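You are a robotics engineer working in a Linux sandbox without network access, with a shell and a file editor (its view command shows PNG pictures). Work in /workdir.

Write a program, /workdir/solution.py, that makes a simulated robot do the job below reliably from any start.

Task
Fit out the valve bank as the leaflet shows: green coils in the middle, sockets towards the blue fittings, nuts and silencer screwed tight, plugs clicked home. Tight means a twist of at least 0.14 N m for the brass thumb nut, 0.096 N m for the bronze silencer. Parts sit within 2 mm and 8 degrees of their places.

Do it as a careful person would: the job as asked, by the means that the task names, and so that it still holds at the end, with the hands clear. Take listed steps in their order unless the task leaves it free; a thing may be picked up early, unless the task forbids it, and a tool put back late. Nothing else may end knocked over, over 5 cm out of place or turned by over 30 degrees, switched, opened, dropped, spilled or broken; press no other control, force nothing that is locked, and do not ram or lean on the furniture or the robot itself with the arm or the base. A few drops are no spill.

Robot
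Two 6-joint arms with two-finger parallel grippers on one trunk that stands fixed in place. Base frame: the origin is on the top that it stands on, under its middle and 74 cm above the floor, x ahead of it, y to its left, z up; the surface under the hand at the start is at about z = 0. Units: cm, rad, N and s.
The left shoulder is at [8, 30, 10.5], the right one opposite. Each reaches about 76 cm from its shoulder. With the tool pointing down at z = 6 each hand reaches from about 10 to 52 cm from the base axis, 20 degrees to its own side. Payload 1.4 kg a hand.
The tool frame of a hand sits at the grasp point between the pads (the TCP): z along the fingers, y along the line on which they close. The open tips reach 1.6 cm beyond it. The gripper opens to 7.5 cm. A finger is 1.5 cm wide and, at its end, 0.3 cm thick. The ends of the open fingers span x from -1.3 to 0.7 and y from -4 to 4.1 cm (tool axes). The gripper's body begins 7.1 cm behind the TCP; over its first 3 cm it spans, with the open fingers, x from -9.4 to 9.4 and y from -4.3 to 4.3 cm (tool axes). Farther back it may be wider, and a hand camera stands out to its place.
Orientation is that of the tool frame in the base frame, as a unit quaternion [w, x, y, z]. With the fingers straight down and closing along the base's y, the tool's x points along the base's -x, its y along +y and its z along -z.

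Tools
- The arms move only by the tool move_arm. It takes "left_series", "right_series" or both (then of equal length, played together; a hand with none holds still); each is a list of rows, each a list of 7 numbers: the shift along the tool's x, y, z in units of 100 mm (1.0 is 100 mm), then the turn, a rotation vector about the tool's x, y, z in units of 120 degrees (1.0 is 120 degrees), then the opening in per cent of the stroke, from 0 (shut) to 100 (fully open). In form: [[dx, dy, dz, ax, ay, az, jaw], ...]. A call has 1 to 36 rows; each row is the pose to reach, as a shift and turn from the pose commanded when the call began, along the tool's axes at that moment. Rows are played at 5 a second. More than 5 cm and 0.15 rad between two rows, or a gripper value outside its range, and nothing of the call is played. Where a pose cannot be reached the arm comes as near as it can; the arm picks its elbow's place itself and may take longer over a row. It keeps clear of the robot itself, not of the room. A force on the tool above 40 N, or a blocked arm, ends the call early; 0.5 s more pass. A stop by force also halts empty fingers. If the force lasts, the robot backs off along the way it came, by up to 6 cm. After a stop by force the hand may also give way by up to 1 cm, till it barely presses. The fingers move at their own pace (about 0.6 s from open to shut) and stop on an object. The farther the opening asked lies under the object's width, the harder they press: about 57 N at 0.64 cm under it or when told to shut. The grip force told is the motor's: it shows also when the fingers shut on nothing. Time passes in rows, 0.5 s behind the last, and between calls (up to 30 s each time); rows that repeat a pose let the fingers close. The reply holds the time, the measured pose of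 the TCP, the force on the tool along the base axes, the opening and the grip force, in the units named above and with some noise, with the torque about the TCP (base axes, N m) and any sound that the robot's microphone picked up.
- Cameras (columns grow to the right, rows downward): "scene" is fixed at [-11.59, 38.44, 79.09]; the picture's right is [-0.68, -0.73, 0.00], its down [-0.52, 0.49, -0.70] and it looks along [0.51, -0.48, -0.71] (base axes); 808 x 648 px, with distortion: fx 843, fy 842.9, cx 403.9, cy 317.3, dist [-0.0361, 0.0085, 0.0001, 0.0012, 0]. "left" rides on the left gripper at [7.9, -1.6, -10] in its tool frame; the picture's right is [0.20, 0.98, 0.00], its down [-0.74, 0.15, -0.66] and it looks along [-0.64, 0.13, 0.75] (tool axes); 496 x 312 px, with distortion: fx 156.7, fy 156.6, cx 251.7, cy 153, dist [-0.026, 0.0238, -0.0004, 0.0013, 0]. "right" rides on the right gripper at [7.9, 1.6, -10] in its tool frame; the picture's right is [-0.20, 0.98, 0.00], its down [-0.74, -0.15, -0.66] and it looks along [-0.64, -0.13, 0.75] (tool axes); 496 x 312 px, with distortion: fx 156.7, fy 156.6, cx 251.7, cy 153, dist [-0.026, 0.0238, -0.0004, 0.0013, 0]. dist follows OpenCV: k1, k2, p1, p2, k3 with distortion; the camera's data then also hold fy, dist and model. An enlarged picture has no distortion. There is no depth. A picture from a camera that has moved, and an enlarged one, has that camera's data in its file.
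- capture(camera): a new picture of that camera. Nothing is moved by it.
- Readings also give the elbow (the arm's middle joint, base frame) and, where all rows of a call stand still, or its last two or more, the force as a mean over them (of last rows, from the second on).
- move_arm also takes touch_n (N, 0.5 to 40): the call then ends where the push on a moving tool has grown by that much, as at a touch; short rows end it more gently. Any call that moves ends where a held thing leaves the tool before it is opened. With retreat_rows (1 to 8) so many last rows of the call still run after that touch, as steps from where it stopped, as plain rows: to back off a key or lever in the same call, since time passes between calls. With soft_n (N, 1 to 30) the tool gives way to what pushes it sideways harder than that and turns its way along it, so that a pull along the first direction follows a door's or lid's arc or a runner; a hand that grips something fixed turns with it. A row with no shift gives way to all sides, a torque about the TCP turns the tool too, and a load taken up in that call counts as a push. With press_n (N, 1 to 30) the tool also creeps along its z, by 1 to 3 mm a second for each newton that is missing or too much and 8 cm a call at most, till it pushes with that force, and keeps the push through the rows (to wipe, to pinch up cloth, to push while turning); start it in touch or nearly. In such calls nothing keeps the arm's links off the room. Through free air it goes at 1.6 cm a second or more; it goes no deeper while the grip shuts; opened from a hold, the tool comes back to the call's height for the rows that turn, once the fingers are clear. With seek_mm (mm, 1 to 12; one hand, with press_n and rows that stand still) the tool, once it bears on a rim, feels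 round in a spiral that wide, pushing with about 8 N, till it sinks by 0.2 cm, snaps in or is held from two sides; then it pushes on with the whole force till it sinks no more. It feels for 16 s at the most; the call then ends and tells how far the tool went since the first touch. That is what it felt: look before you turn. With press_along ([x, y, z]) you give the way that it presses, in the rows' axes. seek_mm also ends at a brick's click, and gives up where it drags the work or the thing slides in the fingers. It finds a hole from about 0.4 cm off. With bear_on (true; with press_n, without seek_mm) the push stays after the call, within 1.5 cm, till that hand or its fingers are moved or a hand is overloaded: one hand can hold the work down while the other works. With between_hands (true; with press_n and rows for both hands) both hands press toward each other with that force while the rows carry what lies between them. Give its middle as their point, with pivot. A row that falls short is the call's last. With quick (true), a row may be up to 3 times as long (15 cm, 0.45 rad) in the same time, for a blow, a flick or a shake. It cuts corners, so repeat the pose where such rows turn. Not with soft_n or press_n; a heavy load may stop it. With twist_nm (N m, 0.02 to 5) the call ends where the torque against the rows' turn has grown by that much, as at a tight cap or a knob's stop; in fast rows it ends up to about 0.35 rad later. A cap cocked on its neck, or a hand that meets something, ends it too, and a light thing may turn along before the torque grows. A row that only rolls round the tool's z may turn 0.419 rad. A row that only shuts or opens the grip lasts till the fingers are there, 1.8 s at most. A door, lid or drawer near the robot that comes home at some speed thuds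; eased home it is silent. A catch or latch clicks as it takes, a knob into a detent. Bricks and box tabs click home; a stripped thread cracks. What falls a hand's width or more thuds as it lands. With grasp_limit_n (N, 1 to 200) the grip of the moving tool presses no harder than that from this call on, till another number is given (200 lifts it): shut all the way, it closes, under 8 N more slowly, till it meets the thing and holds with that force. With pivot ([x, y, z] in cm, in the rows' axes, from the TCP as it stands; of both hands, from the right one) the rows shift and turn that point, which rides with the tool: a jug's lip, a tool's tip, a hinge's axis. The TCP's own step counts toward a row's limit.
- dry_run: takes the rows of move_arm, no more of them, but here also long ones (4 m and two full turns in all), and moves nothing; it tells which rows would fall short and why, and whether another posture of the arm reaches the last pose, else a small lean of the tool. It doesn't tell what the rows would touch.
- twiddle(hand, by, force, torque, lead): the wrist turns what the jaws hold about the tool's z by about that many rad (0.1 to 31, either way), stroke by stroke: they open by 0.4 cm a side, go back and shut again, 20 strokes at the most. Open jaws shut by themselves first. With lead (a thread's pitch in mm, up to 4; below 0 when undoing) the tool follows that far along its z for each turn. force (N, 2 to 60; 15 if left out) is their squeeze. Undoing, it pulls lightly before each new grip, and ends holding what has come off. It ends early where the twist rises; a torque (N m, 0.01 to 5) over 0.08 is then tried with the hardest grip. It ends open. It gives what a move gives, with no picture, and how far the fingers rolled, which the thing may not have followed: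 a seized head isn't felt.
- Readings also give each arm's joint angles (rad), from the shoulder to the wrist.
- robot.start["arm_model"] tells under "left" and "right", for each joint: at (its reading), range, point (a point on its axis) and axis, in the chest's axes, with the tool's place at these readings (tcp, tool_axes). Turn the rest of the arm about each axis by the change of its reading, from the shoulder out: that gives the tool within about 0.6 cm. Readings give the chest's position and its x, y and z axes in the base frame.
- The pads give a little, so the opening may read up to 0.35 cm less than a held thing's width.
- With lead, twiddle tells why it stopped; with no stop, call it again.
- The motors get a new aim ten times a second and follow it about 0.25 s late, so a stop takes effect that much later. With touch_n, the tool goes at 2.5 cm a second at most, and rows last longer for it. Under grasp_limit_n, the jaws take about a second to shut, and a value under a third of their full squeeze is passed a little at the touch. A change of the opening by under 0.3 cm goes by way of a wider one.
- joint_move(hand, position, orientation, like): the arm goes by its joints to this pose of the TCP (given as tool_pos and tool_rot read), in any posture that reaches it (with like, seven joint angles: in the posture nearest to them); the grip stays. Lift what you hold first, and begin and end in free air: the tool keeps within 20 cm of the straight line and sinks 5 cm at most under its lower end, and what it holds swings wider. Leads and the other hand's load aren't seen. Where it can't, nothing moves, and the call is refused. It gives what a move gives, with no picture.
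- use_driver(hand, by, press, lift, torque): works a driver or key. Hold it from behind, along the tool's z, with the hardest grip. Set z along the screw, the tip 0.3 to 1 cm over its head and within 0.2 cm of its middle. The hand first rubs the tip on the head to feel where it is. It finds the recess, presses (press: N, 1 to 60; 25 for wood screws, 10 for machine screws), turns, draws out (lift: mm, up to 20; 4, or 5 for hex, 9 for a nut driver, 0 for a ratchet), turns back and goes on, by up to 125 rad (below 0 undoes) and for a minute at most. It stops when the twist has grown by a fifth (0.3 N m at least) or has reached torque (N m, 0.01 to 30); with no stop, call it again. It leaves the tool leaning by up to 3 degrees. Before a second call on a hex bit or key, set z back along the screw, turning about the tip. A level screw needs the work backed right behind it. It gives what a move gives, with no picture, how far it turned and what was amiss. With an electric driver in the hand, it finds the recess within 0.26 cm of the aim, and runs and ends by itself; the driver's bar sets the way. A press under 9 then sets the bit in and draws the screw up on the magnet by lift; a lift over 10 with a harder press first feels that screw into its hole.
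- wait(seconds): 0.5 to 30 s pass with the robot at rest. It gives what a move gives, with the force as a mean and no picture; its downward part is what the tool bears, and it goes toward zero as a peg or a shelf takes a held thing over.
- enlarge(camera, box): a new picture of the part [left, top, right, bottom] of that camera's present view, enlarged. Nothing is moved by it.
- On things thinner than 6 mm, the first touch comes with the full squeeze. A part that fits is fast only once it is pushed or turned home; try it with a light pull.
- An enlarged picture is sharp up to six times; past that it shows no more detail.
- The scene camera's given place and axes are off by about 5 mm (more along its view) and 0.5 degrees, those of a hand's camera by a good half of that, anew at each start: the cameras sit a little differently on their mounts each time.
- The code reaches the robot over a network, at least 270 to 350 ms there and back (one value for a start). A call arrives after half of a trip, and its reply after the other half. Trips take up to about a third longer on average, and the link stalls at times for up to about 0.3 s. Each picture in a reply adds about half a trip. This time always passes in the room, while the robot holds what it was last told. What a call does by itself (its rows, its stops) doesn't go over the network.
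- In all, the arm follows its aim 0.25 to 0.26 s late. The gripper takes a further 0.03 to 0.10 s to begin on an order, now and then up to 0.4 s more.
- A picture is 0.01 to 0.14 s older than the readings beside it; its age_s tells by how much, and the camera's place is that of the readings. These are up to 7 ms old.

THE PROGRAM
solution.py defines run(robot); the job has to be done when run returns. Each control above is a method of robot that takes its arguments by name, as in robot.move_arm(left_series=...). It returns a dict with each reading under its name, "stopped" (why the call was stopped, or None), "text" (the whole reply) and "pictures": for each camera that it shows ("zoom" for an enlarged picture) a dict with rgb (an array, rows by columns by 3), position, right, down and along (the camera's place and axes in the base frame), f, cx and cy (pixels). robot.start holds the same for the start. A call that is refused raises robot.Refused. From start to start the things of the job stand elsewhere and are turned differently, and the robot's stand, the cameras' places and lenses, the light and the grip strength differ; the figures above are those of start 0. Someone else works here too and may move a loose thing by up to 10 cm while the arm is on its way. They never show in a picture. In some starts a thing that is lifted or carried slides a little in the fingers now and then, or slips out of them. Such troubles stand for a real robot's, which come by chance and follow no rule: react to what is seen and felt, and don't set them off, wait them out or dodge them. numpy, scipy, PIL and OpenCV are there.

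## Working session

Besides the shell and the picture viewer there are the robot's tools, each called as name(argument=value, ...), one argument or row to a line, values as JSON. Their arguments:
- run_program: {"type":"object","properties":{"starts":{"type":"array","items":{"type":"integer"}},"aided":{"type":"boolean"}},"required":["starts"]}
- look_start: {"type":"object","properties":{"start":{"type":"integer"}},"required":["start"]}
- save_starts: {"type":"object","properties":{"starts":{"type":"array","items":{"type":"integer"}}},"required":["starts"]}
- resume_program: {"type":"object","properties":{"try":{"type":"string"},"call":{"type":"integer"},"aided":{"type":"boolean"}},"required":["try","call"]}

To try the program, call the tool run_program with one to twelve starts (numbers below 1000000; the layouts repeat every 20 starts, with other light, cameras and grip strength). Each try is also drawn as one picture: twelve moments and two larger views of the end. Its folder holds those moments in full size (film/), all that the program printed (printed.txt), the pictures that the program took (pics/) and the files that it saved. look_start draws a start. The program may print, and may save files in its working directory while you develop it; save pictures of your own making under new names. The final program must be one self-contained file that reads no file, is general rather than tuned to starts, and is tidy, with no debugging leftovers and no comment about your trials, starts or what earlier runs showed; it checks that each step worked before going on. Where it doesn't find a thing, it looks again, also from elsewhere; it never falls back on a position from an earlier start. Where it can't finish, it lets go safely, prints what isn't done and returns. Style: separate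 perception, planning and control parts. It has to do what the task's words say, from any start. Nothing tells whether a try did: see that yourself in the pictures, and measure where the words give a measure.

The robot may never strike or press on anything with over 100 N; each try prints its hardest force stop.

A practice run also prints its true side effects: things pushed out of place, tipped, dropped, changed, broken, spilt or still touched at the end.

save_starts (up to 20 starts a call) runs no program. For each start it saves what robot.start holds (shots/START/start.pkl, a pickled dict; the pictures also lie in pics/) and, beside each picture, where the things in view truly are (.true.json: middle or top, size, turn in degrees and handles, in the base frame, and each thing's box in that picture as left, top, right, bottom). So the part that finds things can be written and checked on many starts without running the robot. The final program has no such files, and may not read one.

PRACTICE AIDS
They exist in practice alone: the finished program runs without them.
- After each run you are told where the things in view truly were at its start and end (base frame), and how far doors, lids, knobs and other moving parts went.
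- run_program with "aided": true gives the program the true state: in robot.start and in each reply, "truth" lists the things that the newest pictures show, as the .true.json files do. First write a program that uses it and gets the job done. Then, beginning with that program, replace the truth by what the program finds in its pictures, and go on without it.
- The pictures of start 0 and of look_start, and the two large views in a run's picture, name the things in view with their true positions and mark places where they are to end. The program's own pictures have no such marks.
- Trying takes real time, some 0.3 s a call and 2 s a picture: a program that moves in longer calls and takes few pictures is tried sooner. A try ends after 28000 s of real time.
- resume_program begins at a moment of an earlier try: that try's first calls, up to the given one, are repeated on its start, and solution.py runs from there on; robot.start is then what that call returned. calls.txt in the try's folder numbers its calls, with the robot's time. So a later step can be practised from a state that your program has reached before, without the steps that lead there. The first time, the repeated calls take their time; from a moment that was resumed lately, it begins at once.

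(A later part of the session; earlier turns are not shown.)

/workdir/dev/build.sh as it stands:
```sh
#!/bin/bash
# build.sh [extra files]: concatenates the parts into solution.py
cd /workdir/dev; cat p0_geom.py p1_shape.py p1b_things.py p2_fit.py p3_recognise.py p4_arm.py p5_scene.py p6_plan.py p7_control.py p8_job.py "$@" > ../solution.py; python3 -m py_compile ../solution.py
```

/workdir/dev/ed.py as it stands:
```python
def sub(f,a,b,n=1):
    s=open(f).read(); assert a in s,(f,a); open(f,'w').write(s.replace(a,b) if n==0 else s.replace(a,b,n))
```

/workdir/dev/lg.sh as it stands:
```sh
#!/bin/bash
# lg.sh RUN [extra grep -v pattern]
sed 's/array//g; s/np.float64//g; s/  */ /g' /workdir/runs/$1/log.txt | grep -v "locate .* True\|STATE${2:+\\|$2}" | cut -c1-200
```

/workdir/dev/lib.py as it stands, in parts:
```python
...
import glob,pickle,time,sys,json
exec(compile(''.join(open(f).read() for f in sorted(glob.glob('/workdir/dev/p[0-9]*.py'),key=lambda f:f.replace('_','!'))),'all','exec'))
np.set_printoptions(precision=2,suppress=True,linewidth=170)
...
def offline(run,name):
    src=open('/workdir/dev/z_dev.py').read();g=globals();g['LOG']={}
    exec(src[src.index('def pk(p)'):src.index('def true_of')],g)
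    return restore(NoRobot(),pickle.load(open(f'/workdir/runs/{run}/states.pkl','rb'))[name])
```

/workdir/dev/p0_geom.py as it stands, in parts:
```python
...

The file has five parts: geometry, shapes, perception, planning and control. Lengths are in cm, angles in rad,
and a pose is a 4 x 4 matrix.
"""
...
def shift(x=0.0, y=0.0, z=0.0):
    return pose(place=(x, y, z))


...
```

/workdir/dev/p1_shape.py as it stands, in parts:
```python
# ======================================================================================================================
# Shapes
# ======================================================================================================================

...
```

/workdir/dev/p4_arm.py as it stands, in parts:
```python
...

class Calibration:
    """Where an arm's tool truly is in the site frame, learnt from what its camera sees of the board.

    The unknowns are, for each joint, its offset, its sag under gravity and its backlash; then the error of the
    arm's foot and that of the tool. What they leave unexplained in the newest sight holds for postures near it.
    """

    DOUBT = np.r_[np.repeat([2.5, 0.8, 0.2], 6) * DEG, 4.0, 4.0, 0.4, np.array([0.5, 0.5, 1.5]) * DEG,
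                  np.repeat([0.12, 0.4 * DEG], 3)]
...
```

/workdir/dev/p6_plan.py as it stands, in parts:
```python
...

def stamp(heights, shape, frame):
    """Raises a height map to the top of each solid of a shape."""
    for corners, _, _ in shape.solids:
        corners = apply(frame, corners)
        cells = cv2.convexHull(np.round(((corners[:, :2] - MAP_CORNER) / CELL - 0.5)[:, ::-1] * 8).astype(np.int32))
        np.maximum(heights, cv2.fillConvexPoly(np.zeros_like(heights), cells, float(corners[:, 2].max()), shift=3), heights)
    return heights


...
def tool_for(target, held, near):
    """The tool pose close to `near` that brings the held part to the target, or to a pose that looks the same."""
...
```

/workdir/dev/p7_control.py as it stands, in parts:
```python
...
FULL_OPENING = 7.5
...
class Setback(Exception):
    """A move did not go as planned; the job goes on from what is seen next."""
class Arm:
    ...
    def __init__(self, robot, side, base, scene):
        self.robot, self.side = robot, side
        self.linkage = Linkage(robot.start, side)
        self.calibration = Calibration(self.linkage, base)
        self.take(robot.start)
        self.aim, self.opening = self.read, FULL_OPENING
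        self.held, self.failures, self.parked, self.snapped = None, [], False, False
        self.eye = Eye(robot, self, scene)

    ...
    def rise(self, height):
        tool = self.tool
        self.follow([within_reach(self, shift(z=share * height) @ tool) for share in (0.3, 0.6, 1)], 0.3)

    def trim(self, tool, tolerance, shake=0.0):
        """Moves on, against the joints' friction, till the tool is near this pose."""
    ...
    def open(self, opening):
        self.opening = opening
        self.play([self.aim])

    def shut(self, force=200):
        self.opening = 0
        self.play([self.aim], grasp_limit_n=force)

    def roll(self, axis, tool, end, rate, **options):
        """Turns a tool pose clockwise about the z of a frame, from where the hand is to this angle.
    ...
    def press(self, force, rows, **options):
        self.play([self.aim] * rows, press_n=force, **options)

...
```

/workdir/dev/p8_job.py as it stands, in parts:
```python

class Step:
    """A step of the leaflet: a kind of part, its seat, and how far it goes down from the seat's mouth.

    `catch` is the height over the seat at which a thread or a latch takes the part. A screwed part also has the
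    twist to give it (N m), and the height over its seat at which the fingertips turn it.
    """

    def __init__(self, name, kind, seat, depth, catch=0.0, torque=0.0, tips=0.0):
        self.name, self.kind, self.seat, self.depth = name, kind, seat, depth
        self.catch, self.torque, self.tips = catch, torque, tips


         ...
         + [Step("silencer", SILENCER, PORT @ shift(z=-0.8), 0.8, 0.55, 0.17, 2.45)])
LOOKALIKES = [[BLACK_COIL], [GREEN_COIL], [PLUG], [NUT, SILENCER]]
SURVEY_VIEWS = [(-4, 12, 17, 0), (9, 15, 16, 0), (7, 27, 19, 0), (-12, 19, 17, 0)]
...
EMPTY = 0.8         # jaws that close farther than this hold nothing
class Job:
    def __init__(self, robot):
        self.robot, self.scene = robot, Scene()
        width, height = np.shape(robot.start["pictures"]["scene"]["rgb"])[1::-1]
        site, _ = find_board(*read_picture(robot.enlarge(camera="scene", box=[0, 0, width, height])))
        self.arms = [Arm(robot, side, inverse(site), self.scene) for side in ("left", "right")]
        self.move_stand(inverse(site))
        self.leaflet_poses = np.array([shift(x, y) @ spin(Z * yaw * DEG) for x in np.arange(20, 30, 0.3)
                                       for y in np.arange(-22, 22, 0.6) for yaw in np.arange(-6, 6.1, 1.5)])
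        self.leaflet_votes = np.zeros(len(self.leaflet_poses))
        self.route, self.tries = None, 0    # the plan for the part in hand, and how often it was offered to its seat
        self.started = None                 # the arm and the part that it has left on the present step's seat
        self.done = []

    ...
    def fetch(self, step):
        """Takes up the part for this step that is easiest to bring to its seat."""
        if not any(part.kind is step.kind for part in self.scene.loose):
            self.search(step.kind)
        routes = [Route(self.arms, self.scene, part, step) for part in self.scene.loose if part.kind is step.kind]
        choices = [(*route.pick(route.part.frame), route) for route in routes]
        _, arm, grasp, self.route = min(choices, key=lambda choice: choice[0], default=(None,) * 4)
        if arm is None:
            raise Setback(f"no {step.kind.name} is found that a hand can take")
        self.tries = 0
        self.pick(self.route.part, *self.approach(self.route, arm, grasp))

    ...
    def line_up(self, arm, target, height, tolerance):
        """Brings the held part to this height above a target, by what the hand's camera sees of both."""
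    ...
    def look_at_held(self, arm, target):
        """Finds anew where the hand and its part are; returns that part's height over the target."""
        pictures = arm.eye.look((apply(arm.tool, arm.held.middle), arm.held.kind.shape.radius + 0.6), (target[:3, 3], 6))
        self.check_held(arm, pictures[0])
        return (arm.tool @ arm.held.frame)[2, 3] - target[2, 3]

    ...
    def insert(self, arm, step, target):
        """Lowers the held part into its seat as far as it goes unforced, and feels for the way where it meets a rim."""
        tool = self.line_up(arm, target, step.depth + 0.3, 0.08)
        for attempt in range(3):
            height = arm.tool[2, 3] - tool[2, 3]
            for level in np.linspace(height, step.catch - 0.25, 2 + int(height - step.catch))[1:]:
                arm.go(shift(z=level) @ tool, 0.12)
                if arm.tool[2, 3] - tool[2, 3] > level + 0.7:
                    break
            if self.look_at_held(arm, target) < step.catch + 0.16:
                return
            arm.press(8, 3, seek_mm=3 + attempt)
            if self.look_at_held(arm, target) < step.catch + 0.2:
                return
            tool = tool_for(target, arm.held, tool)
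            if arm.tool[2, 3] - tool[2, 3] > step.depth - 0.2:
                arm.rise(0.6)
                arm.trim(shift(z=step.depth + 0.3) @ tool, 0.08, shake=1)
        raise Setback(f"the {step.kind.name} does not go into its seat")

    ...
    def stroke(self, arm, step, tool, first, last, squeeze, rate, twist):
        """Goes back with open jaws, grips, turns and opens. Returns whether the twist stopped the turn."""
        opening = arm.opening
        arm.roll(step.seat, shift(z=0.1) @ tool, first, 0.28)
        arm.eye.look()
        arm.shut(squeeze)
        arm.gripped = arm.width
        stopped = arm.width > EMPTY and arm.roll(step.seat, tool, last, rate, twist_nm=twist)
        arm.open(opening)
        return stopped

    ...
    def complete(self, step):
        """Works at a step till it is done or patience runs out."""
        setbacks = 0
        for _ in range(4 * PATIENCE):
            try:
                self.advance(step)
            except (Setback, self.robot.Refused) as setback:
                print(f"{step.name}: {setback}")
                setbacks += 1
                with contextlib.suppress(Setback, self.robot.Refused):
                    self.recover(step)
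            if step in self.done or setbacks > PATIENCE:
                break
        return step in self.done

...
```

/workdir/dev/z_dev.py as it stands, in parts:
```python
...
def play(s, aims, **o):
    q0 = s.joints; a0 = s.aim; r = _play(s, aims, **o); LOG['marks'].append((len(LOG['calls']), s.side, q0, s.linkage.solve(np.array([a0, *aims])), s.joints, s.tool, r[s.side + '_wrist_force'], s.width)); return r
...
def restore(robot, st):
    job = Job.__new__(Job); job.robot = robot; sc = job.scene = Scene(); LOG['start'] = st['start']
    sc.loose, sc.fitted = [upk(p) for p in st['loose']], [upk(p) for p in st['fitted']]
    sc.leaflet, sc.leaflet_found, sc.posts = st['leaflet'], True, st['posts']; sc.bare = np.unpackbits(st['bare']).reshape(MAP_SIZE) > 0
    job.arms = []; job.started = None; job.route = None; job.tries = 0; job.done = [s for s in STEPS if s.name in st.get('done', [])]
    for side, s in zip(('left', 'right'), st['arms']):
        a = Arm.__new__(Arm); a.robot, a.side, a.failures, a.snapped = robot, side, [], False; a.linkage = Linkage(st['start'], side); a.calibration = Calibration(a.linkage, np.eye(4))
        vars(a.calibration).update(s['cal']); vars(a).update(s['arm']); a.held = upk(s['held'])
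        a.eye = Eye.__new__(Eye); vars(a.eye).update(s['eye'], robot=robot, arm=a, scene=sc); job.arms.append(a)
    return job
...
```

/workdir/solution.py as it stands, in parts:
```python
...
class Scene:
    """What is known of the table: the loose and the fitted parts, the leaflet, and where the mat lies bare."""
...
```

```bash
cd /workdir/dev; grep -l "does not go into" ../runs/*/log.txt; f=$(grep -l "does not go into" ../runs/02*/log.txt | tail -1); r=$(basename $(dirname $f)); ./lg.sh $r | grep -B32 -A22 "does not go into" | cut -c1-170; for r in ../runs/026*; do ./lg.sh $(basename $r) | grep -B2 -A3 seek_mm | grep "height\|seek\|inserted" | cut -c1-150; done | head -120
```

```text
../runs/026_start20/log.txt
58 94 HeldCloseup 18 black coil 2 [ 1.27 -0. 1. ] tilt 179 [0.55 0.76] ('moved', ([ 0.01, 0. , -0.01]), ([-0.05, 0.09, -0.07]))
58 94 height 4.65 est [ 0.25 10.52 10.13] err [-0.05 0.02 0.03] tilt 0 yaw -90.0
61 103 # lined [ 1.73 10.4 3.99] lean 1 est [ 0.24 10.36 9.57] err [0.04 0.06 0.07] tilt 0 yaw -90.0
69 112 HeldCloseup 19 black coil 2 [1.26 0. 1.01] tilt 179 [0.4 0.74] ('moved', ([-0.01, 0. , 0.01]), ([ 0.01, -0.1 , -0.11]))
69 112 height 0.06 est [ 0.16 10.37 5.54] err [-0.04 -0.03 0.04] tilt 0 yaw -90.0
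69 112 # inserted coil 1 est [ 0.16 10.37 5.54] err [-0.04 -0.03 0.04] tilt 0 yaw -90.0
74 117 SeatCloseup 20 black coil 2 [ 0.15 10.39 5.44] tilt 0 [0.33 0.81] ('moved', ([-0.06, -0.01, -0.04]), ([ 0.29, -0.15, -0.07]))
74 117 # DONE coil 1 (([ 0.2, 10.4, 5.5]), 0, -90.0)
74 117 route [-0.46 25.03 3.05] cost 0.32 left cpu 0.0
74 117 route [ 9.44 18.67 3.07] cost 0.50 left cpu 0.0
77 124 Closeup 21 green coil 2 [-0.45 24.97 3.01] tilt 0 [0.73 0.81] ('moved', ([ 0.01, -0.06, -0.05]), ([0.25, 0.17, 0.36]))
77 124 route [-0.45 24.97 3.01] cost 0.02 left cpu 0.0
82 132 HeldCloseup 22 green coil 2 [1.42 0.01 0.6 ] tilt 165 [0.69 0.74] ('moved', ([ 0.09, 0.01, -0.18]), ([-0.75, 0.35, -0. ]))
82 132 # picked left green coil [-0.45 24.97 3.01] lean 15 w 2.94 est [-0.82 25.05 5.67] err [-0.02 -0.05 0.17] tilt 1 yaw -90.0
86 138 HeldCloseup 23 green coil 2 [1.46 0. 0.57] tilt 164 [0.69 0.73] ('moved', ([ 0.04, -0.01, -0.04]), ([ 0.12, 0.6 , -0.03]))
86 138 height 4.45 est [0.04 5.28 9.96] err [-0.16 -0.02 0.16] tilt 0 yaw -90.0
89 147 # lined [1.73 5.2 3.99] lean 16 est [0.13 5.36 9.49] err [-0.07 0.06 0.09] tilt 1 yaw -90.0
94 151 HeldCloseup 24 green coil 2 [1.46 0.01 0.57] tilt 164 [0.68 0.74] ('moved', ([-0., 0., 0.]), ([-0.09, -0.06, -0.02]))
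94 151 height 3.09 est [0.18 5.24 8.56] err [-0.12 0.04 0.06] tilt 2 yaw -91.0
95 170 > move_arm {'press_n': 8, 'seek_mm': 3} | | the left tool went since the first touch: [0.02, -0.01, 0.0]
99 171 HeldCloseup 25 green coil 2 [1.46 0. 0.56] tilt 164 [0.69 0.73] ('moved', ([ 0.01, -0. , -0.01]), ([0. , 0.1 , 0.01]))
99 171 height 3.11 est [0.18 5.21 8.57] err [-0.12 0.01 0.07] tilt 4 yaw -91.0
103 175 HeldCloseup 26 green coil 2 [1.46 0. 0.56] tilt 164 [0.68 0.72] ('moved', ([-0., 0., -0.]), ([ 0.08, -0.03, -0.05]))
103 175 height 3.10 est [0.19 5.15 8.58] err [-0.11 0.05 0.08] tilt 3 yaw -90.0
104 195 > move_arm {'press_n': 8, 'seek_mm': 4} | | the left tool went since the first touch: [-0.02, -0.03, 0.0]
108 196 HeldCloseup 27 green coil 2 [1.46 0. 0.56] tilt 164 [0.69 0.73] ('moved', ([-0., -0., 0.]), ([-0. , 0.07, -0.06]))
108 196 height 3.11 est [0.16 5.13 8.56] err [-0.14 0.03 0.16] tilt 4 yaw -90.0
112 200 HeldCloseup 28 green coil 2 [1.46 0. 0.56] tilt 164 [0.69 0.74] ('moved', ([ 0.01, 0. , -0. ]), ([-0.06, 0.08, 0. ]))
112 200 height 3.10 est [0.18 5.11 8.56] err [-0.22 0.01 0.06] tilt 3 yaw -90.0
113 219 > move_arm {'press_n': 8, 'seek_mm': 5} | | the left tool went since the first touch: [-0.11, 0.0, 0.0]
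117 220 HeldCloseup 29 green coil 2 [1.46 0. 0.56] tilt 164 [0.67 0.75] ('moved', ([-0.01, -0. , 0. ]), ([ 0.05, -0.09, -0. ]))
117 220 height 3.13 est [0.1 5.12 8.52] err [-0.2 0.02 0.12] tilt 5 yaw -91.0
117 220 !! coil 2: the green coil does not go into its seat
119 226 # fast False 0.64
122 228 HeldCloseup 30 green coil 2 [ 1.45 -0. 0.56] tilt 164 [0.69 0.74] ('moved', ([-0. , -0.01, 0.01]), ([ 0.11, -0.03, -0.06]))
122 228 # recovered; missing [0, 0, 0, 0, 0]
126 233 HeldCloseup 31 green coil 2 [1.46 0. 0.57] tilt 164 [0.69 0.74] ('moved', ([0., 0., 0.]), ([ 0.03, -0.05, 0.05]))
126 233 height 4.69 est [ 0.14 5.4 10.18] err [-0.16 0. 0.08] tilt 1 yaw -90.0
129 242 # lined [1.73 5.2 3.99] lean 16 est [0.2 5.23 9.52] err [-0.2 0.03 0.12] tilt 1 yaw -90.0
137 251 HeldCloseup 32 green coil 2 [1.4 0.01 0.64] tilt 165 [0.67 0.7 ] ('moved', ([-0.06, 0.01, 0.07]), ([-0.1 , -0.67, -0.09]))
137 251 height 0.14 est [0.16 5.23 5.61] err [-0.14 0.03 0.01] tilt 1 yaw -91.0
137 251 # inserted coil 2 est [0.16 5.23 5.61] err [-0.14 0.03 0.01] tilt 1 yaw -91.0
142 256 SeatCloseup 33 green coil 2 [0.19 5.22 5.54] tilt 0 [0.68 0.8 ] ('moved', ([-0.02, 0.02, 0.06]), ([-0.11, 0.16, -0.35]))
142 256 # DONE coil 2 (([0.3, 5.2, 5.5]), 0, -90.0)
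142 256 route [ 9.44 18.67 3.07] cost 0.60 left cpu 0.0
145 262 Closeup 34 green coil 2 [ 9.41 18.6 3.05] tilt 0 [0.7 0.83] ('moved', ([-0.03, -0.06, -0.02]), ([ 0.06, 0.01, -0.14]))
145 262 route [ 9.41 18.6 3.05] cost 0.31 left cpu 0.0
150 271 HeldCloseup 35 green coil 2 [ 0.28 -1.5 1.83] tilt 165 [0.67 0.78] ('moved', ([0.04, 0.01, 0.01]), ([0.01, 0.46, 0.15]))
150 271 # picked left green coil [ 9.41 18.6 3.05] lean 15 w 3.35 est [ 9.16 18.81 5.35] err [0.06 0.01 0.05] tilt 1 yaw 15.0
154 278 HeldCloseup 36 green coil 2 [ 0.29 -1.5 1.81] tilt 165 [0.66 0.76] ('moved', ([ 0.01, -0. , -0.02]), ([-0.02, -0.28, 0.14]))
154 278 height 4.51 est [0.26 0.19 9.98] err [-0.04 0.09 0.08] tilt 1 yaw -90.0
157 287 # lined [1.73 0. 3.99] lean 15 est [0.15 0.08 9.52] err [-0.05 0.08 0.12] tilt 0 yaw -90.0
165 296 HeldCloseup 37 green coil 2 [ 0.32 -1.51 1.78] tilt 164 [0.63 0.69] ('moved', ([ 0.03, -0.01, -0.03]), ([ 0.08, 0.44, -0.21]))
165 296 height 0.08 est [0.18 0.06 5.56] err [-0.02 0.06 0.06] tilt 1 yaw -90.0
165 296 # inserted coil 3 est [0.18 0.06 5.56] err [-0.02 0.06 0.06] tilt 1 yaw -90.0
94 151 height 3.09 est [0.18 5.24 8.56] err [-0.12 0.04 0.06] tilt 2 yaw -91.0
95 170 > move_arm {'press_n': 8, 'seek_mm': 3} | | the left tool went since the first touch: [0.02, -0.01, 0.0]
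99 171 height 3.11 est [0.18 5.21 8.57] err [-0.12 0.01 0.07] tilt 4 yaw -91.0
103 175 height 3.10 est [0.19 5.15 8.58] err [-0.11 0.05 0.08] tilt 3 yaw -90.0
104 195 > move_arm {'press_n': 8, 'seek_mm': 4} | | the left tool went since the first touch: [-0.02, -0.03, 0.0]
108 196 height 3.11 est [0.16 5.13 8.56] err [-0.14 0.03 0.16] tilt 4 yaw -90.0
112 200 height 3.10 est [0.18 5.11 8.56] err [-0.22 0.01 0.06] tilt 3 yaw -90.0
113 219 > move_arm {'press_n': 8, 'seek_mm': 5} | | the left tool went since the first touch: [-0.11, 0.0, 0.0]
117 220 height 3.13 est [0.1 5.12 8.52] err [-0.2 0.02 0.12] tilt 5 yaw -91.0
583 1222 height 0.56 est [-1.52 10.32 6.93] err [-0.02 0.02 0.03] tilt 3 yaw 90.0
584 1231 > move_arm {'press_n': 8, 'seek_mm': 3} | stopped in row 3 (right hand): it sank and bears again, or is held from two sides | the right tool 
588 1232 height 0.04 est [-1.51 10.3 6.41] err [-0.01 -0. 0.01] tilt 4 yaw 90.0
588 1232 # inserted plug 1 est [-1.51 10.3 6.41] err [-0.01 -0. 0.01] tilt 4 yaw 90.0
620 1286 height 0.44 est [-1.45 5.16 6.81] err [ 0.15 -0.04 -0.09] tilt 3 yaw -90.0
621 1294 > move_arm {'press_n': 8, 'seek_mm': 3} | stopped in row 3 (right hand): it sank and bears again, or is held from two sides | the right tool 
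625 1295 height 0.05 est [-1.53 5.16 6.42] err [-0.03 -0.04 0.02] tilt 3 yaw -90.0
625 1295 # inserted plug 2 est [-1.53 5.16 6.42] err [-0.03 -0.04 0.02] tilt 3 yaw -90.0
649 1338 height 0.53 est [-1.53 -0.03 6.9 ] err [ 0.07 -0.03 0. ] tilt 3 yaw -90.0
650 1346 > move_arm {'press_n': 8, 'seek_mm': 3} | stopped in row 3 (right hand): it sank and bears again, or is held from two sides | the right tool 
654 1347 height -0.04 est [-1.52 -0.04 6.33] err [ 0.08 -0.04 -0.07] tilt 3 yaw -90.0
654 1347 # inserted plug 3 est [-1.52 -0.04 6.33] err [ 0.08 -0.04 -0.07] tilt 3 yaw -90.0
716 1463 height 0.52 est [-1.54 -5.33 6.89] err [ 0.06 -0.03 -0.01] tilt 4 yaw -179.0
717 1471 > move_arm {'press_n': 8, 'seek_mm': 3} | stopped in row 3 (right hand): it sank and bears again, or is held from two sides | the right tool 
721 1472 height -0.03 est [-1.52 -5.31 6.34] err [ 0.08 -0.11 -0.06] tilt 4 yaw -179.0
721 1472 # inserted plug 4 est [-1.52 -5.31 6.34] err [ 0.08 -0.11 -0.06] tilt 4 yaw -179.0
123 202 height 3.02 est [0.03 0. 8.47] err [ 0.03 0. -0.03] tilt 1 yaw -90.0
124 210 > move_arm {'press_n': 8, 'seek_mm': 3} | stopped in row 3 (left hand): it sank and bears again, or is held from two sides | the left tool wen
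128 211 height 0.06 est [0.15 0.02 5.54] err [-0.05 0.02 0.04] tilt 0 yaw -90.0
128 211 # inserted coil 3 est [0.15 0.02 5.54] err [-0.05 0.02 0.04] tilt 0 yaw -90.0
523 1060 height 0.66 est [-1.63 10.34 7.03] err [-0.03 0.04 0.13] tilt 4 yaw 1.0
524 1066 > move_arm {'press_n': 8, 'seek_mm': 3} | stopped in row 3 (left hand): it sank and bears again, or is held from two sides | the left tool we
528 1067 height 0.04 est [-1.51 10.33 6.41] err [-0.01 0.03 0.11] tilt 3 yaw 0.0
528 1067 # inserted plug 1 est [-1.51 10.33 6.41] err [-0.01 0.03 0.11] tilt 3 yaw 0.0
553 1108 height 0.40 est [-1.39 5.15 6.77] err [ 0.11 -0.05 -0.13] tilt 1 yaw 0.0
554 1118 > move_arm {'press_n': 8, 'seek_mm': 3} | stopped in row 3 (right hand): it sank and bears again, or is held from two sides | the right tool 
558 1119 height -0.14 est [-1.35 5.14 6.23] err [ 0.15 0.04 -0.07] tilt 2 yaw 0.0
558 1119 # inserted plug 2 est [-1.35 5.14 6.23] err [ 0.15 0.04 -0.07] tilt 2 yaw 0.0
591 1172 height 0.36 est [-1.41 0.04 6.73] err [ 0.19 0.14 -0.17] tilt 4 yaw -90.0
592 1181 > move_arm {'press_n': 8, 'seek_mm': 3} | stopped in row 3 (left hand): it sank and bears again, or is held from two sides | the left tool we
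596 1182 height -0.05 est [-1.47 0.02 6.32] err [ 0.13 0.02 -0.08] tilt 3 yaw -91.0
596 1182 # inserted plug 3 est [-1.47 0.02 6.32] err [ 0.13 0.02 -0.08] tilt 3 yaw -91.0
679 1362 height 1.64 est [-0.93 -5.33 8.01] err [-0.13 -0.03 0.11] tilt 1 yaw 1.0
680 1381 > move_arm {'press_n': 8, 'seek_mm': 3} | | the left tool went since the first touch: [0.0, 0.0, -0.03]
684 1382 height 1.65 est [-0.86 -5.4 8.01] err [-0.16 0. 0.11] tilt 5 yaw 0.0
692 1395 height 0.60 est [-1.51 -5.28 6.97] err [-0.01 0.02 0.07] tilt 0 yaw 1.0
693 1403 > move_arm {'press_n': 8, 'seek_mm': 4} | stopped in row 3 (left hand): it sank and bears again, or is held from two sides | the left tool we
697 1404 height 0.02 est [-1.34 -5.27 6.39] err [0.06 0.03 0.09] tilt 2 yaw -1.0
697 1404 # inserted plug 4 est [-1.34 -5.27 6.39] err [0.06 0.03 0.09] tilt 2 yaw -1.0
722 1448 height 0.76 est [ 1.66 -10.39 5.75] err [ 0.06 0.01 -0.05] tilt 1 yaw -150.0
723 1467 > move_arm {'press_n': 8, 'seek_mm': 3} | | the right tool went since the first touch: [0.0, 0.05, -0.01]
727 1468 height 0.78 est [ 1.64 -10.31 5.77] err [ 0.04 -0.01 -0.03] tilt 2 yaw -149.0
518 1078 height 0.50 est [-1.46 10.39 6.87] err [ 0.04 -0.01 -0.03] tilt 1 yaw 180.0
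519 1087 > move_arm {'press_n': 8, 'seek_mm': 3} | stopped in row 3 (right hand): it sank and bears again, or is held from two sides | the right tool 
523 1088 height 0.03 est [-1.49 10.4 6.4 ] err [0.01 0. 0.1 ] tilt 1 yaw 180.0
523 1088 # inserted plug 1 est [-1.49 10.4 6.4 ] err [0.01 0. 0.1 ] tilt 1 yaw 180.0
548 1131 height 0.57 est [-1.46 5.2 6.94] err [0.04 0. 0.04] tilt 2 yaw -90.0
549 1140 > move_arm {'press_n': 8, 'seek_mm': 3} | stopped in row 3 (right hand): it sank and bears again, or is held from two sides | the right tool 
553 1141 height 0.04 est [-1.49 5.22 6.41] err [0.01 0.02 0.11] tilt 1 yaw -90.0
553 1141 # inserted plug 2 est [-1.49 5.22 6.41] err [0.01 0.02 0.11] tilt 1 yaw -90.0
659 1346 height 0.54 est [-1.5 0. 6.91] err [0. 0. 0.01] tilt 2 yaw -90.0
660 1356 > move_arm {'press_n': 8, 'seek_mm': 3} | stopped in row 3 (right hand): it sank and bears again, or is held from two sides | the right tool 
664 1357 height -0.02 est [-1.48 0.01 6.35] err [0.02 0.01 0.05] tilt 1 yaw -90.0
664 1357 # inserted plug 3 est [-1.48 0.01 6.35] err [0.02 0.01 0.05] tilt 1 yaw -90.0
723 1469 height 0.59 est [-1.52 -5.19 6.96] err [0.08 0.01 0.06] tilt 2 yaw 0.0
724 1477 > move_arm {'press_n': 8, 'seek_mm': 3} | stopped in row 3 (right hand): it sank and bears again, or is held from two sides | the right tool 
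728 1478 height -0.01 est [-1.49 -5.18 6.36] err [0.01 0.02 0.06] tilt 1 yaw 0.0
728 1478 # inserted plug 4 est [-1.49 -5.18 6.36] err [0.01 0.02 0.06] tilt 1 yaw 0.0
126 203 height 2.78 est [0.21 0.01 8.25] err [ 0.01 -0.09 0.15] tilt 1 yaw -90.0
127 223 > move_arm {'press_n': 8, 'seek_mm': 3} | | the left tool went since the first touch: [0.0, 0.02, 0.01]
131 224 height 0.08 est [0.24 0.01 5.55] err [0.04 0.01 0.05] tilt 1 yaw -90.0
131 224 # inserted coil 3 est [0.24 0.01 5.55] err [0.04 0.01 0.05] tilt 1 yaw -90.0
187 314 height 1.08 est [ 1.58 10.3 8.74] err [-0.02 0. 0.04] tilt 1 yaw 127.0
188 332 > move_arm {'press_n': 8, 'seek_mm': 3} | | the left tool went since the first touch: [0.02, 0.0, 0.0]
192 334 height 1.11 est [ 1.57 10.3 8.77] err [-0.03 -0. 0.07] tilt 1 yaw 127.0
560 1148 height 0.67 est [-0.96 10.61 7.04] err [ 0.04 -0.09 -0.06] tilt 2 yaw -90.0
561 1167 > move_arm {'press_n': 8, 'seek_mm': 3} | | the left tool went since the first touch: [0.04, 0.0, 0.01]
565 1168 height 0.82 est [-1.06 10.53 7.19] err [-0.06 -0.07 0.09] tilt 2 yaw -91.0
572 1178 height 0.63 est [-1.58 10.41 7. ] err [-0.08 -0.09 0.1 ] tilt 3 yaw -90.0
573 1184 > move_arm {'press_n': 8, 'seek_mm': 4} | stopped in row 3 (left hand): it sank and bears again, or is held from two sides | the left tool we
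577 1185 height 0.07 est [-1.47 10.43 6.44] err [ 0.03 -0.07 0.04] tilt 3 yaw -91.0
577 1185 # inserted plug 1 est [-1.47 10.43 6.44] err [ 0.03 -0.07 0.04] tilt 3 yaw -91.0
603 1229 height 0.64 est [-1.62 5.22 7.01] err [-0.12 0.02 0.11] tilt 3 yaw 91.0
604 1237 > move_arm {'press_n': 8, 'seek_mm': 3} | stopped in row 3 (right hand): it sank and bears again, or is held from two sides | the right tool 
608 1238 height 0.07 est [-1.5 5.19 6.44] err [ 0. -0.01 0.14] tilt 2 yaw 92.0
608 1238 # inserted plug 2 est [-1.5 5.19 6.44] err [ 0. -0.01 0.14] tilt 2 yaw 92.0
635 1276 height 0.54 est [-1.54 -0.03 6.91] err [ 0.06 -0.03 0.01] tilt 3 yaw -180.0
636 1286 > move_arm {'press_n': 8, 'seek_mm': 3} | stopped in row 3 (right hand): it sank and bears again, or is held from two sides | the right tool 
640 1287 height -0.01 est [-1.52 -0.06 6.36] err [ 0.08 -0.06 -0.04] tilt 3 yaw -180.0
640 1287 # inserted plug 3 est [-1.52 -0.06 6.36] err [ 0.08 -0.06 -0.04] tilt 3 yaw -180.0
708 1396 height 0.38 est [-1.39 -5.22 6.75] err [ 0.11 -0.02 -0.15] tilt 4 yaw -90.0
709 1404 > move_arm {'press_n': 8, 'seek_mm': 3} | stopped in row 3 (right hand): it sank and bears again, or is held from two sides | the right tool 
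713 1405 height -0.04 est [-1.45 -5.22 6.33] err [ 0.05 -0.02 -0.07] tilt 4 yaw -89.0
713 1405 # inserted plug 4 est [-1.45 -5.22 6.33] err [ 0.05 -0.02 -0.07] tilt 4 yaw -89.0
745 1455 height 0.76 est [ 1.73 -10.61 5.75] err [-0.07 -0.01 0.05] tilt 1 yaw 92.0
746 1474 > move_arm {'press_n': 8, 'seek_mm': 3} | | the right tool went since the first touch: [0.01, 0.0, -0.03]
750 1475 height 0.48 est [ 1.72 -10.58 5.47] err [ 0.02 0.02 -0.03] tilt 0 yaw 93.0
750 1475 # inserted silencer est [ 1.72 -10.58 5.47] err [ 0.02 0.02 -0.03] tilt 0 yaw 93.0
135 216 height 3.02 est [0.25 0.09 8.48] err [-0.05 -0.01 -0.02] tilt 1 yaw -89.0
136 236 > move_arm {'press_n': 8, 'seek_mm': 3} | | the left tool went since the first touch: [0.02, 0.0, 0.03]
140 237 height 0.11 est [ 0.19 -0.02 5.62] err [-0.01 -0.02 0.02] tilt 2 yaw -90.0
140 237 # inserted coil 3 est [ 0.19 -0.02 5.62] err [-0.01 -0.02 0.02] tilt 2 yaw -90.0
380 734 height 1.11 est [ 1.59 -0.02 8.77] err [-0.01 0.08 0.07] tilt 1 yaw -69.0
381 752 > move_arm {'press_n': 8, 'seek_mm': 3} | | the left tool went since the first touch: [0.07, 0.04, -0.31]
385 753 height 0.80 est [1.72 0.01 8.46] err [0.02 0.01 0.06] tilt 0 yaw -72.0
385 753 # inserted nut 3 est [1.72 0.01 8.46] err [0.02 0.01 0.06] tilt 0 yaw -72.0
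499 999 height 1.10 est [ 1.89 -5.32 8.76] err [-0.01 -0.02 0.06] tilt 1 yaw 175.0
500 1017 > move_arm {'press_n': 8, 'seek_mm': 3} | | the right tool went since the first touch: [-0.1, 0.14, -0.36]
504 1018 height 0.82 est [ 1.71 -5.17 8.48] err [0.01 0.03 0.08] tilt 0 yaw 173.0
504 1018 # inserted nut 4 est [ 1.71 -5.17 8.48] err [0.01 0.03 0.08] tilt 0 yaw 173.0
595 1216 height 0.54 est [-1.54 10.4 6.91] err [ 0.06 -0. 0.01] tilt 3 yaw 90.0
596 1221 > move_arm {'press_n': 8, 'seek_mm': 3} | stopped in row 3 (left hand): it sank and bears again, or is held from two sides | the left tool we
600 1222 height 0.01 est [-1.52 10.4 6.38] err [ 0.08 -0. -0.02] tilt 3 yaw 90.0
600 1222 # inserted plug 1 est [-1.52 10.4 6.38] err [ 0.08 -0. -0.02] tilt 3 yaw 90.0
625 1255 height 0.55 est [-1.51 5.23 6.92] err [-0.01 0.03 0.02] tilt 2 yaw -89.0
626 1263 > move_arm {'press_n': 8, 'seek_mm': 3} | stopped in row 3 (left hand): it sank and bears again, or is held from two sides | the left tool we
630 1264 height 0.01 est [-1.48 5.24 6.38] err [ 0.02 0.04 -0.02] tilt 3 yaw -90.0
630 1264 # inserted plug 2 est [-1.48 5.24 6.38] err [ 0.02 0.04 -0.02] tilt 3 yaw -90.0
668 1327 height 0.57 est [-1.81 -0.32 6.94] err [ 0.19 -0.02 -0.16] tilt 3 yaw -90.0
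669 1346 > move_arm {'press_n': 8, 'seek_mm': 3} | | the right tool went since the first touch: [0.05, 0.04, 0.0]
673 1347 height 0.59 est [-1.8 -0.2 6.95] err [ 0.2 -0.1 -0.15] tilt 5 yaw -90.0
```

```bash
cd /workdir/dev; cat > e.py <<'E'
from ed import sub
import re
def header(t): return '# '+'='*118+'\n# '+t+'\n# '+'='*118+'\n\n'
# ---- behaviour
sub('p8_job.py','''        tool = self.line_up(arm, target, step.depth + 0.3, 0.08)
        for attempt in range(3):
            height = arm.tool[2, 3] - tool[2, 3]
''','''        tool = self.line_up(arm, target, step.depth + 0.3, 0.08)
        for attempt, offset in enumerate((0, 0, -0.12, 0.12)):
            if attempt > 0:
                tool = tool_for(target, arm.held, tool) @ shift(x=offset)
                arm.rise(max(tool[2, 3] + step.depth + 0.4 - arm.tool[2, 3], 0.6))
                arm.trim(shift(z=step.depth + 0.3) @ tool, 0.08, shake=1)
            height = arm.tool[2, 3] - tool[2, 3]
''')
sub('p8_job.py','''            arm.press(8, 3, seek_mm=3 + attempt)
            if self.look_at_held(arm, target) < step.catch + 0.2:
                return
            tool = tool_for(target, arm.held, tool)
            if arm.tool[2, 3] - tool[2, 3] > step.depth - 0.2:
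                arm.rise(0.6)
                arm.trim(shift(z=step.depth + 0.3) @ tool, 0.08, shake=1)
''','''            arm.press(8, 3, seek_mm=min(3 + attempt, 5))
            if self.look_at_held(arm, target) < step.catch + 0.2 or arm.snapped:
                return
''')
sub('p8_job.py','''        if arm is None:
            raise Setback(f"no {step.kind.name} is found that a hand can take")''','''        if arm is None:
            self.scene.loose = [part for part in self.scene.loose if part.kind is not step.kind]
            raise Setback(f"no {step.kind.name} is found that a hand can take")''')
sub('p8_job.py','''        arm.gripped = arm.width
        stopped = arm.width > EMPTY and''','''        stopped = arm.gripped > EMPTY and''')
sub('p7_control.py','''        self.play([self.aim], grasp_limit_n=force)
''','''        self.play([self.aim], grasp_limit_n=force)
        self.gripped = self.width
''')
sub('p7_control.py','''        self.aim, self.opening = self.read, FULL_OPENING
        self.held, self.failures, self.parked, self.snapped = None, [], False, False
''','''        self.aim, self.opening, self.parked = self.read, FULL_OPENING, False
        self.held, self.gripped = None, 0.0     # the part between the jaws, and the width at which they last shut
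        self.snapped = False                    # whether a latch has been heard
        self.failures = []                      # tool poses at which taking a part went wrong
''')
sub('p8_job.py','''        self.robot, self.scene = robot, Scene()
''','''        self.scene, self.troubles = Scene(), (Setback, robot.Refused, ValueError)
''')
sub('p8_job.py','except (Setback, self.robot.Refused) as setback','except self.troubles as setback')
sub('p8_job.py','contextlib.suppress(Setback, self.robot.Refused)','contextlib.suppress(*self.troubles)',0)
sub('z_dev.py','job.robot = robot; sc','job.troubles = (Setback, robot.Refused); sc')
# ---- layout
sub('p0_geom.py','''The file has five parts: geometry, shapes, perception, planning and control. Lengths are in cm, angles in rad,
and a pose is a 4 x 4 matrix.''','''The parts of this file: geometry and the models of the things and the arms; perception, which finds poses by fitting
these models to pictures; planning, which chooses grasps and paths; control, which moves one arm; and the job, which
joins them step by step. Lengths are in cm, angles in rad, and a pose is a 4 x 4 matrix.''')
sub('p1_shape.py','# Shapes\n','# Models of the things\n')
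s=open('p2_fit.py').read(); open('p2_fit.py','w').write(header('Perception: pictures and edges')+s)
s=open('p3_recognise.py').read(); open('p3_recognise.py','w').write(header('Perception: colours and parts')+s.lstrip('\n'))
s=open('p4_arm.py').read(); i=s.index('class Calibration')
open('p1c_arm.py','w').write(header('Model of an arm')+s[:i].strip('\n')+'\n')
open('p4_arm.py','w').write(header('Perception: where the hands are, and what lies on the table')+s[i:])
s=open('p8_job.py').read(); i=s.index('class Step'); j=s.index('LOOKALIKES =')
step=s[i:j]; open('p8_job.py','w').write(header('The job')+s[j:])
sub('p6_plan.py','def stamp(',step.rstrip('\n')+'\n\n\ndef stamp(')
import glob
for f in glob.glob('p[0-9]*.py'):
    s=re.sub(r'\n{4,}','\n\n\n',open(f).read().strip('\n'))
    s=s.replace('=\n\nclass','=\n\n\nclass').replace('=\n\ndef','=\n\n\ndef')
    open(f,'w').write(('' if f.startswith('p0') else '\n\n')+s+'\n')
sub('build.sh','p1b_things.py','p1b_things.py p1c_arm.py')
E
cp -r /workdir/dev /workdir/dev_bak6; python3 e.py; ./build.sh; awk 'length>120{print FILENAME":"FNR": "length}' p[0-9]*.py; python3 -m pyflakes ../solution.py 2>&1 | head; wc -l ../solution.py
```

```text
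p1b_things.py:120: 125
p1c_arm.py:26: 123
p3_recognise.py:192: 121
p3_recognise.py:204: 123
p3_recognise.py:225: 123
p4_arm.py:78: 125
p5_scene.py:108: 127
p5_scene.py:182: 126
p5_scene.py:183: 121
p6_plan.py:38: 124
p6_plan.py:90: 122
p6_plan.py:160: 124
p6_plan.py:254: 122
p6_plan.py:272: 121
p7_control.py:50: 121
p8_job.py:10: 124
p8_job.py:69: 121
p8_job.py:218: 121
python3.13: No module named pyflakes
2075 ../solution.py
```

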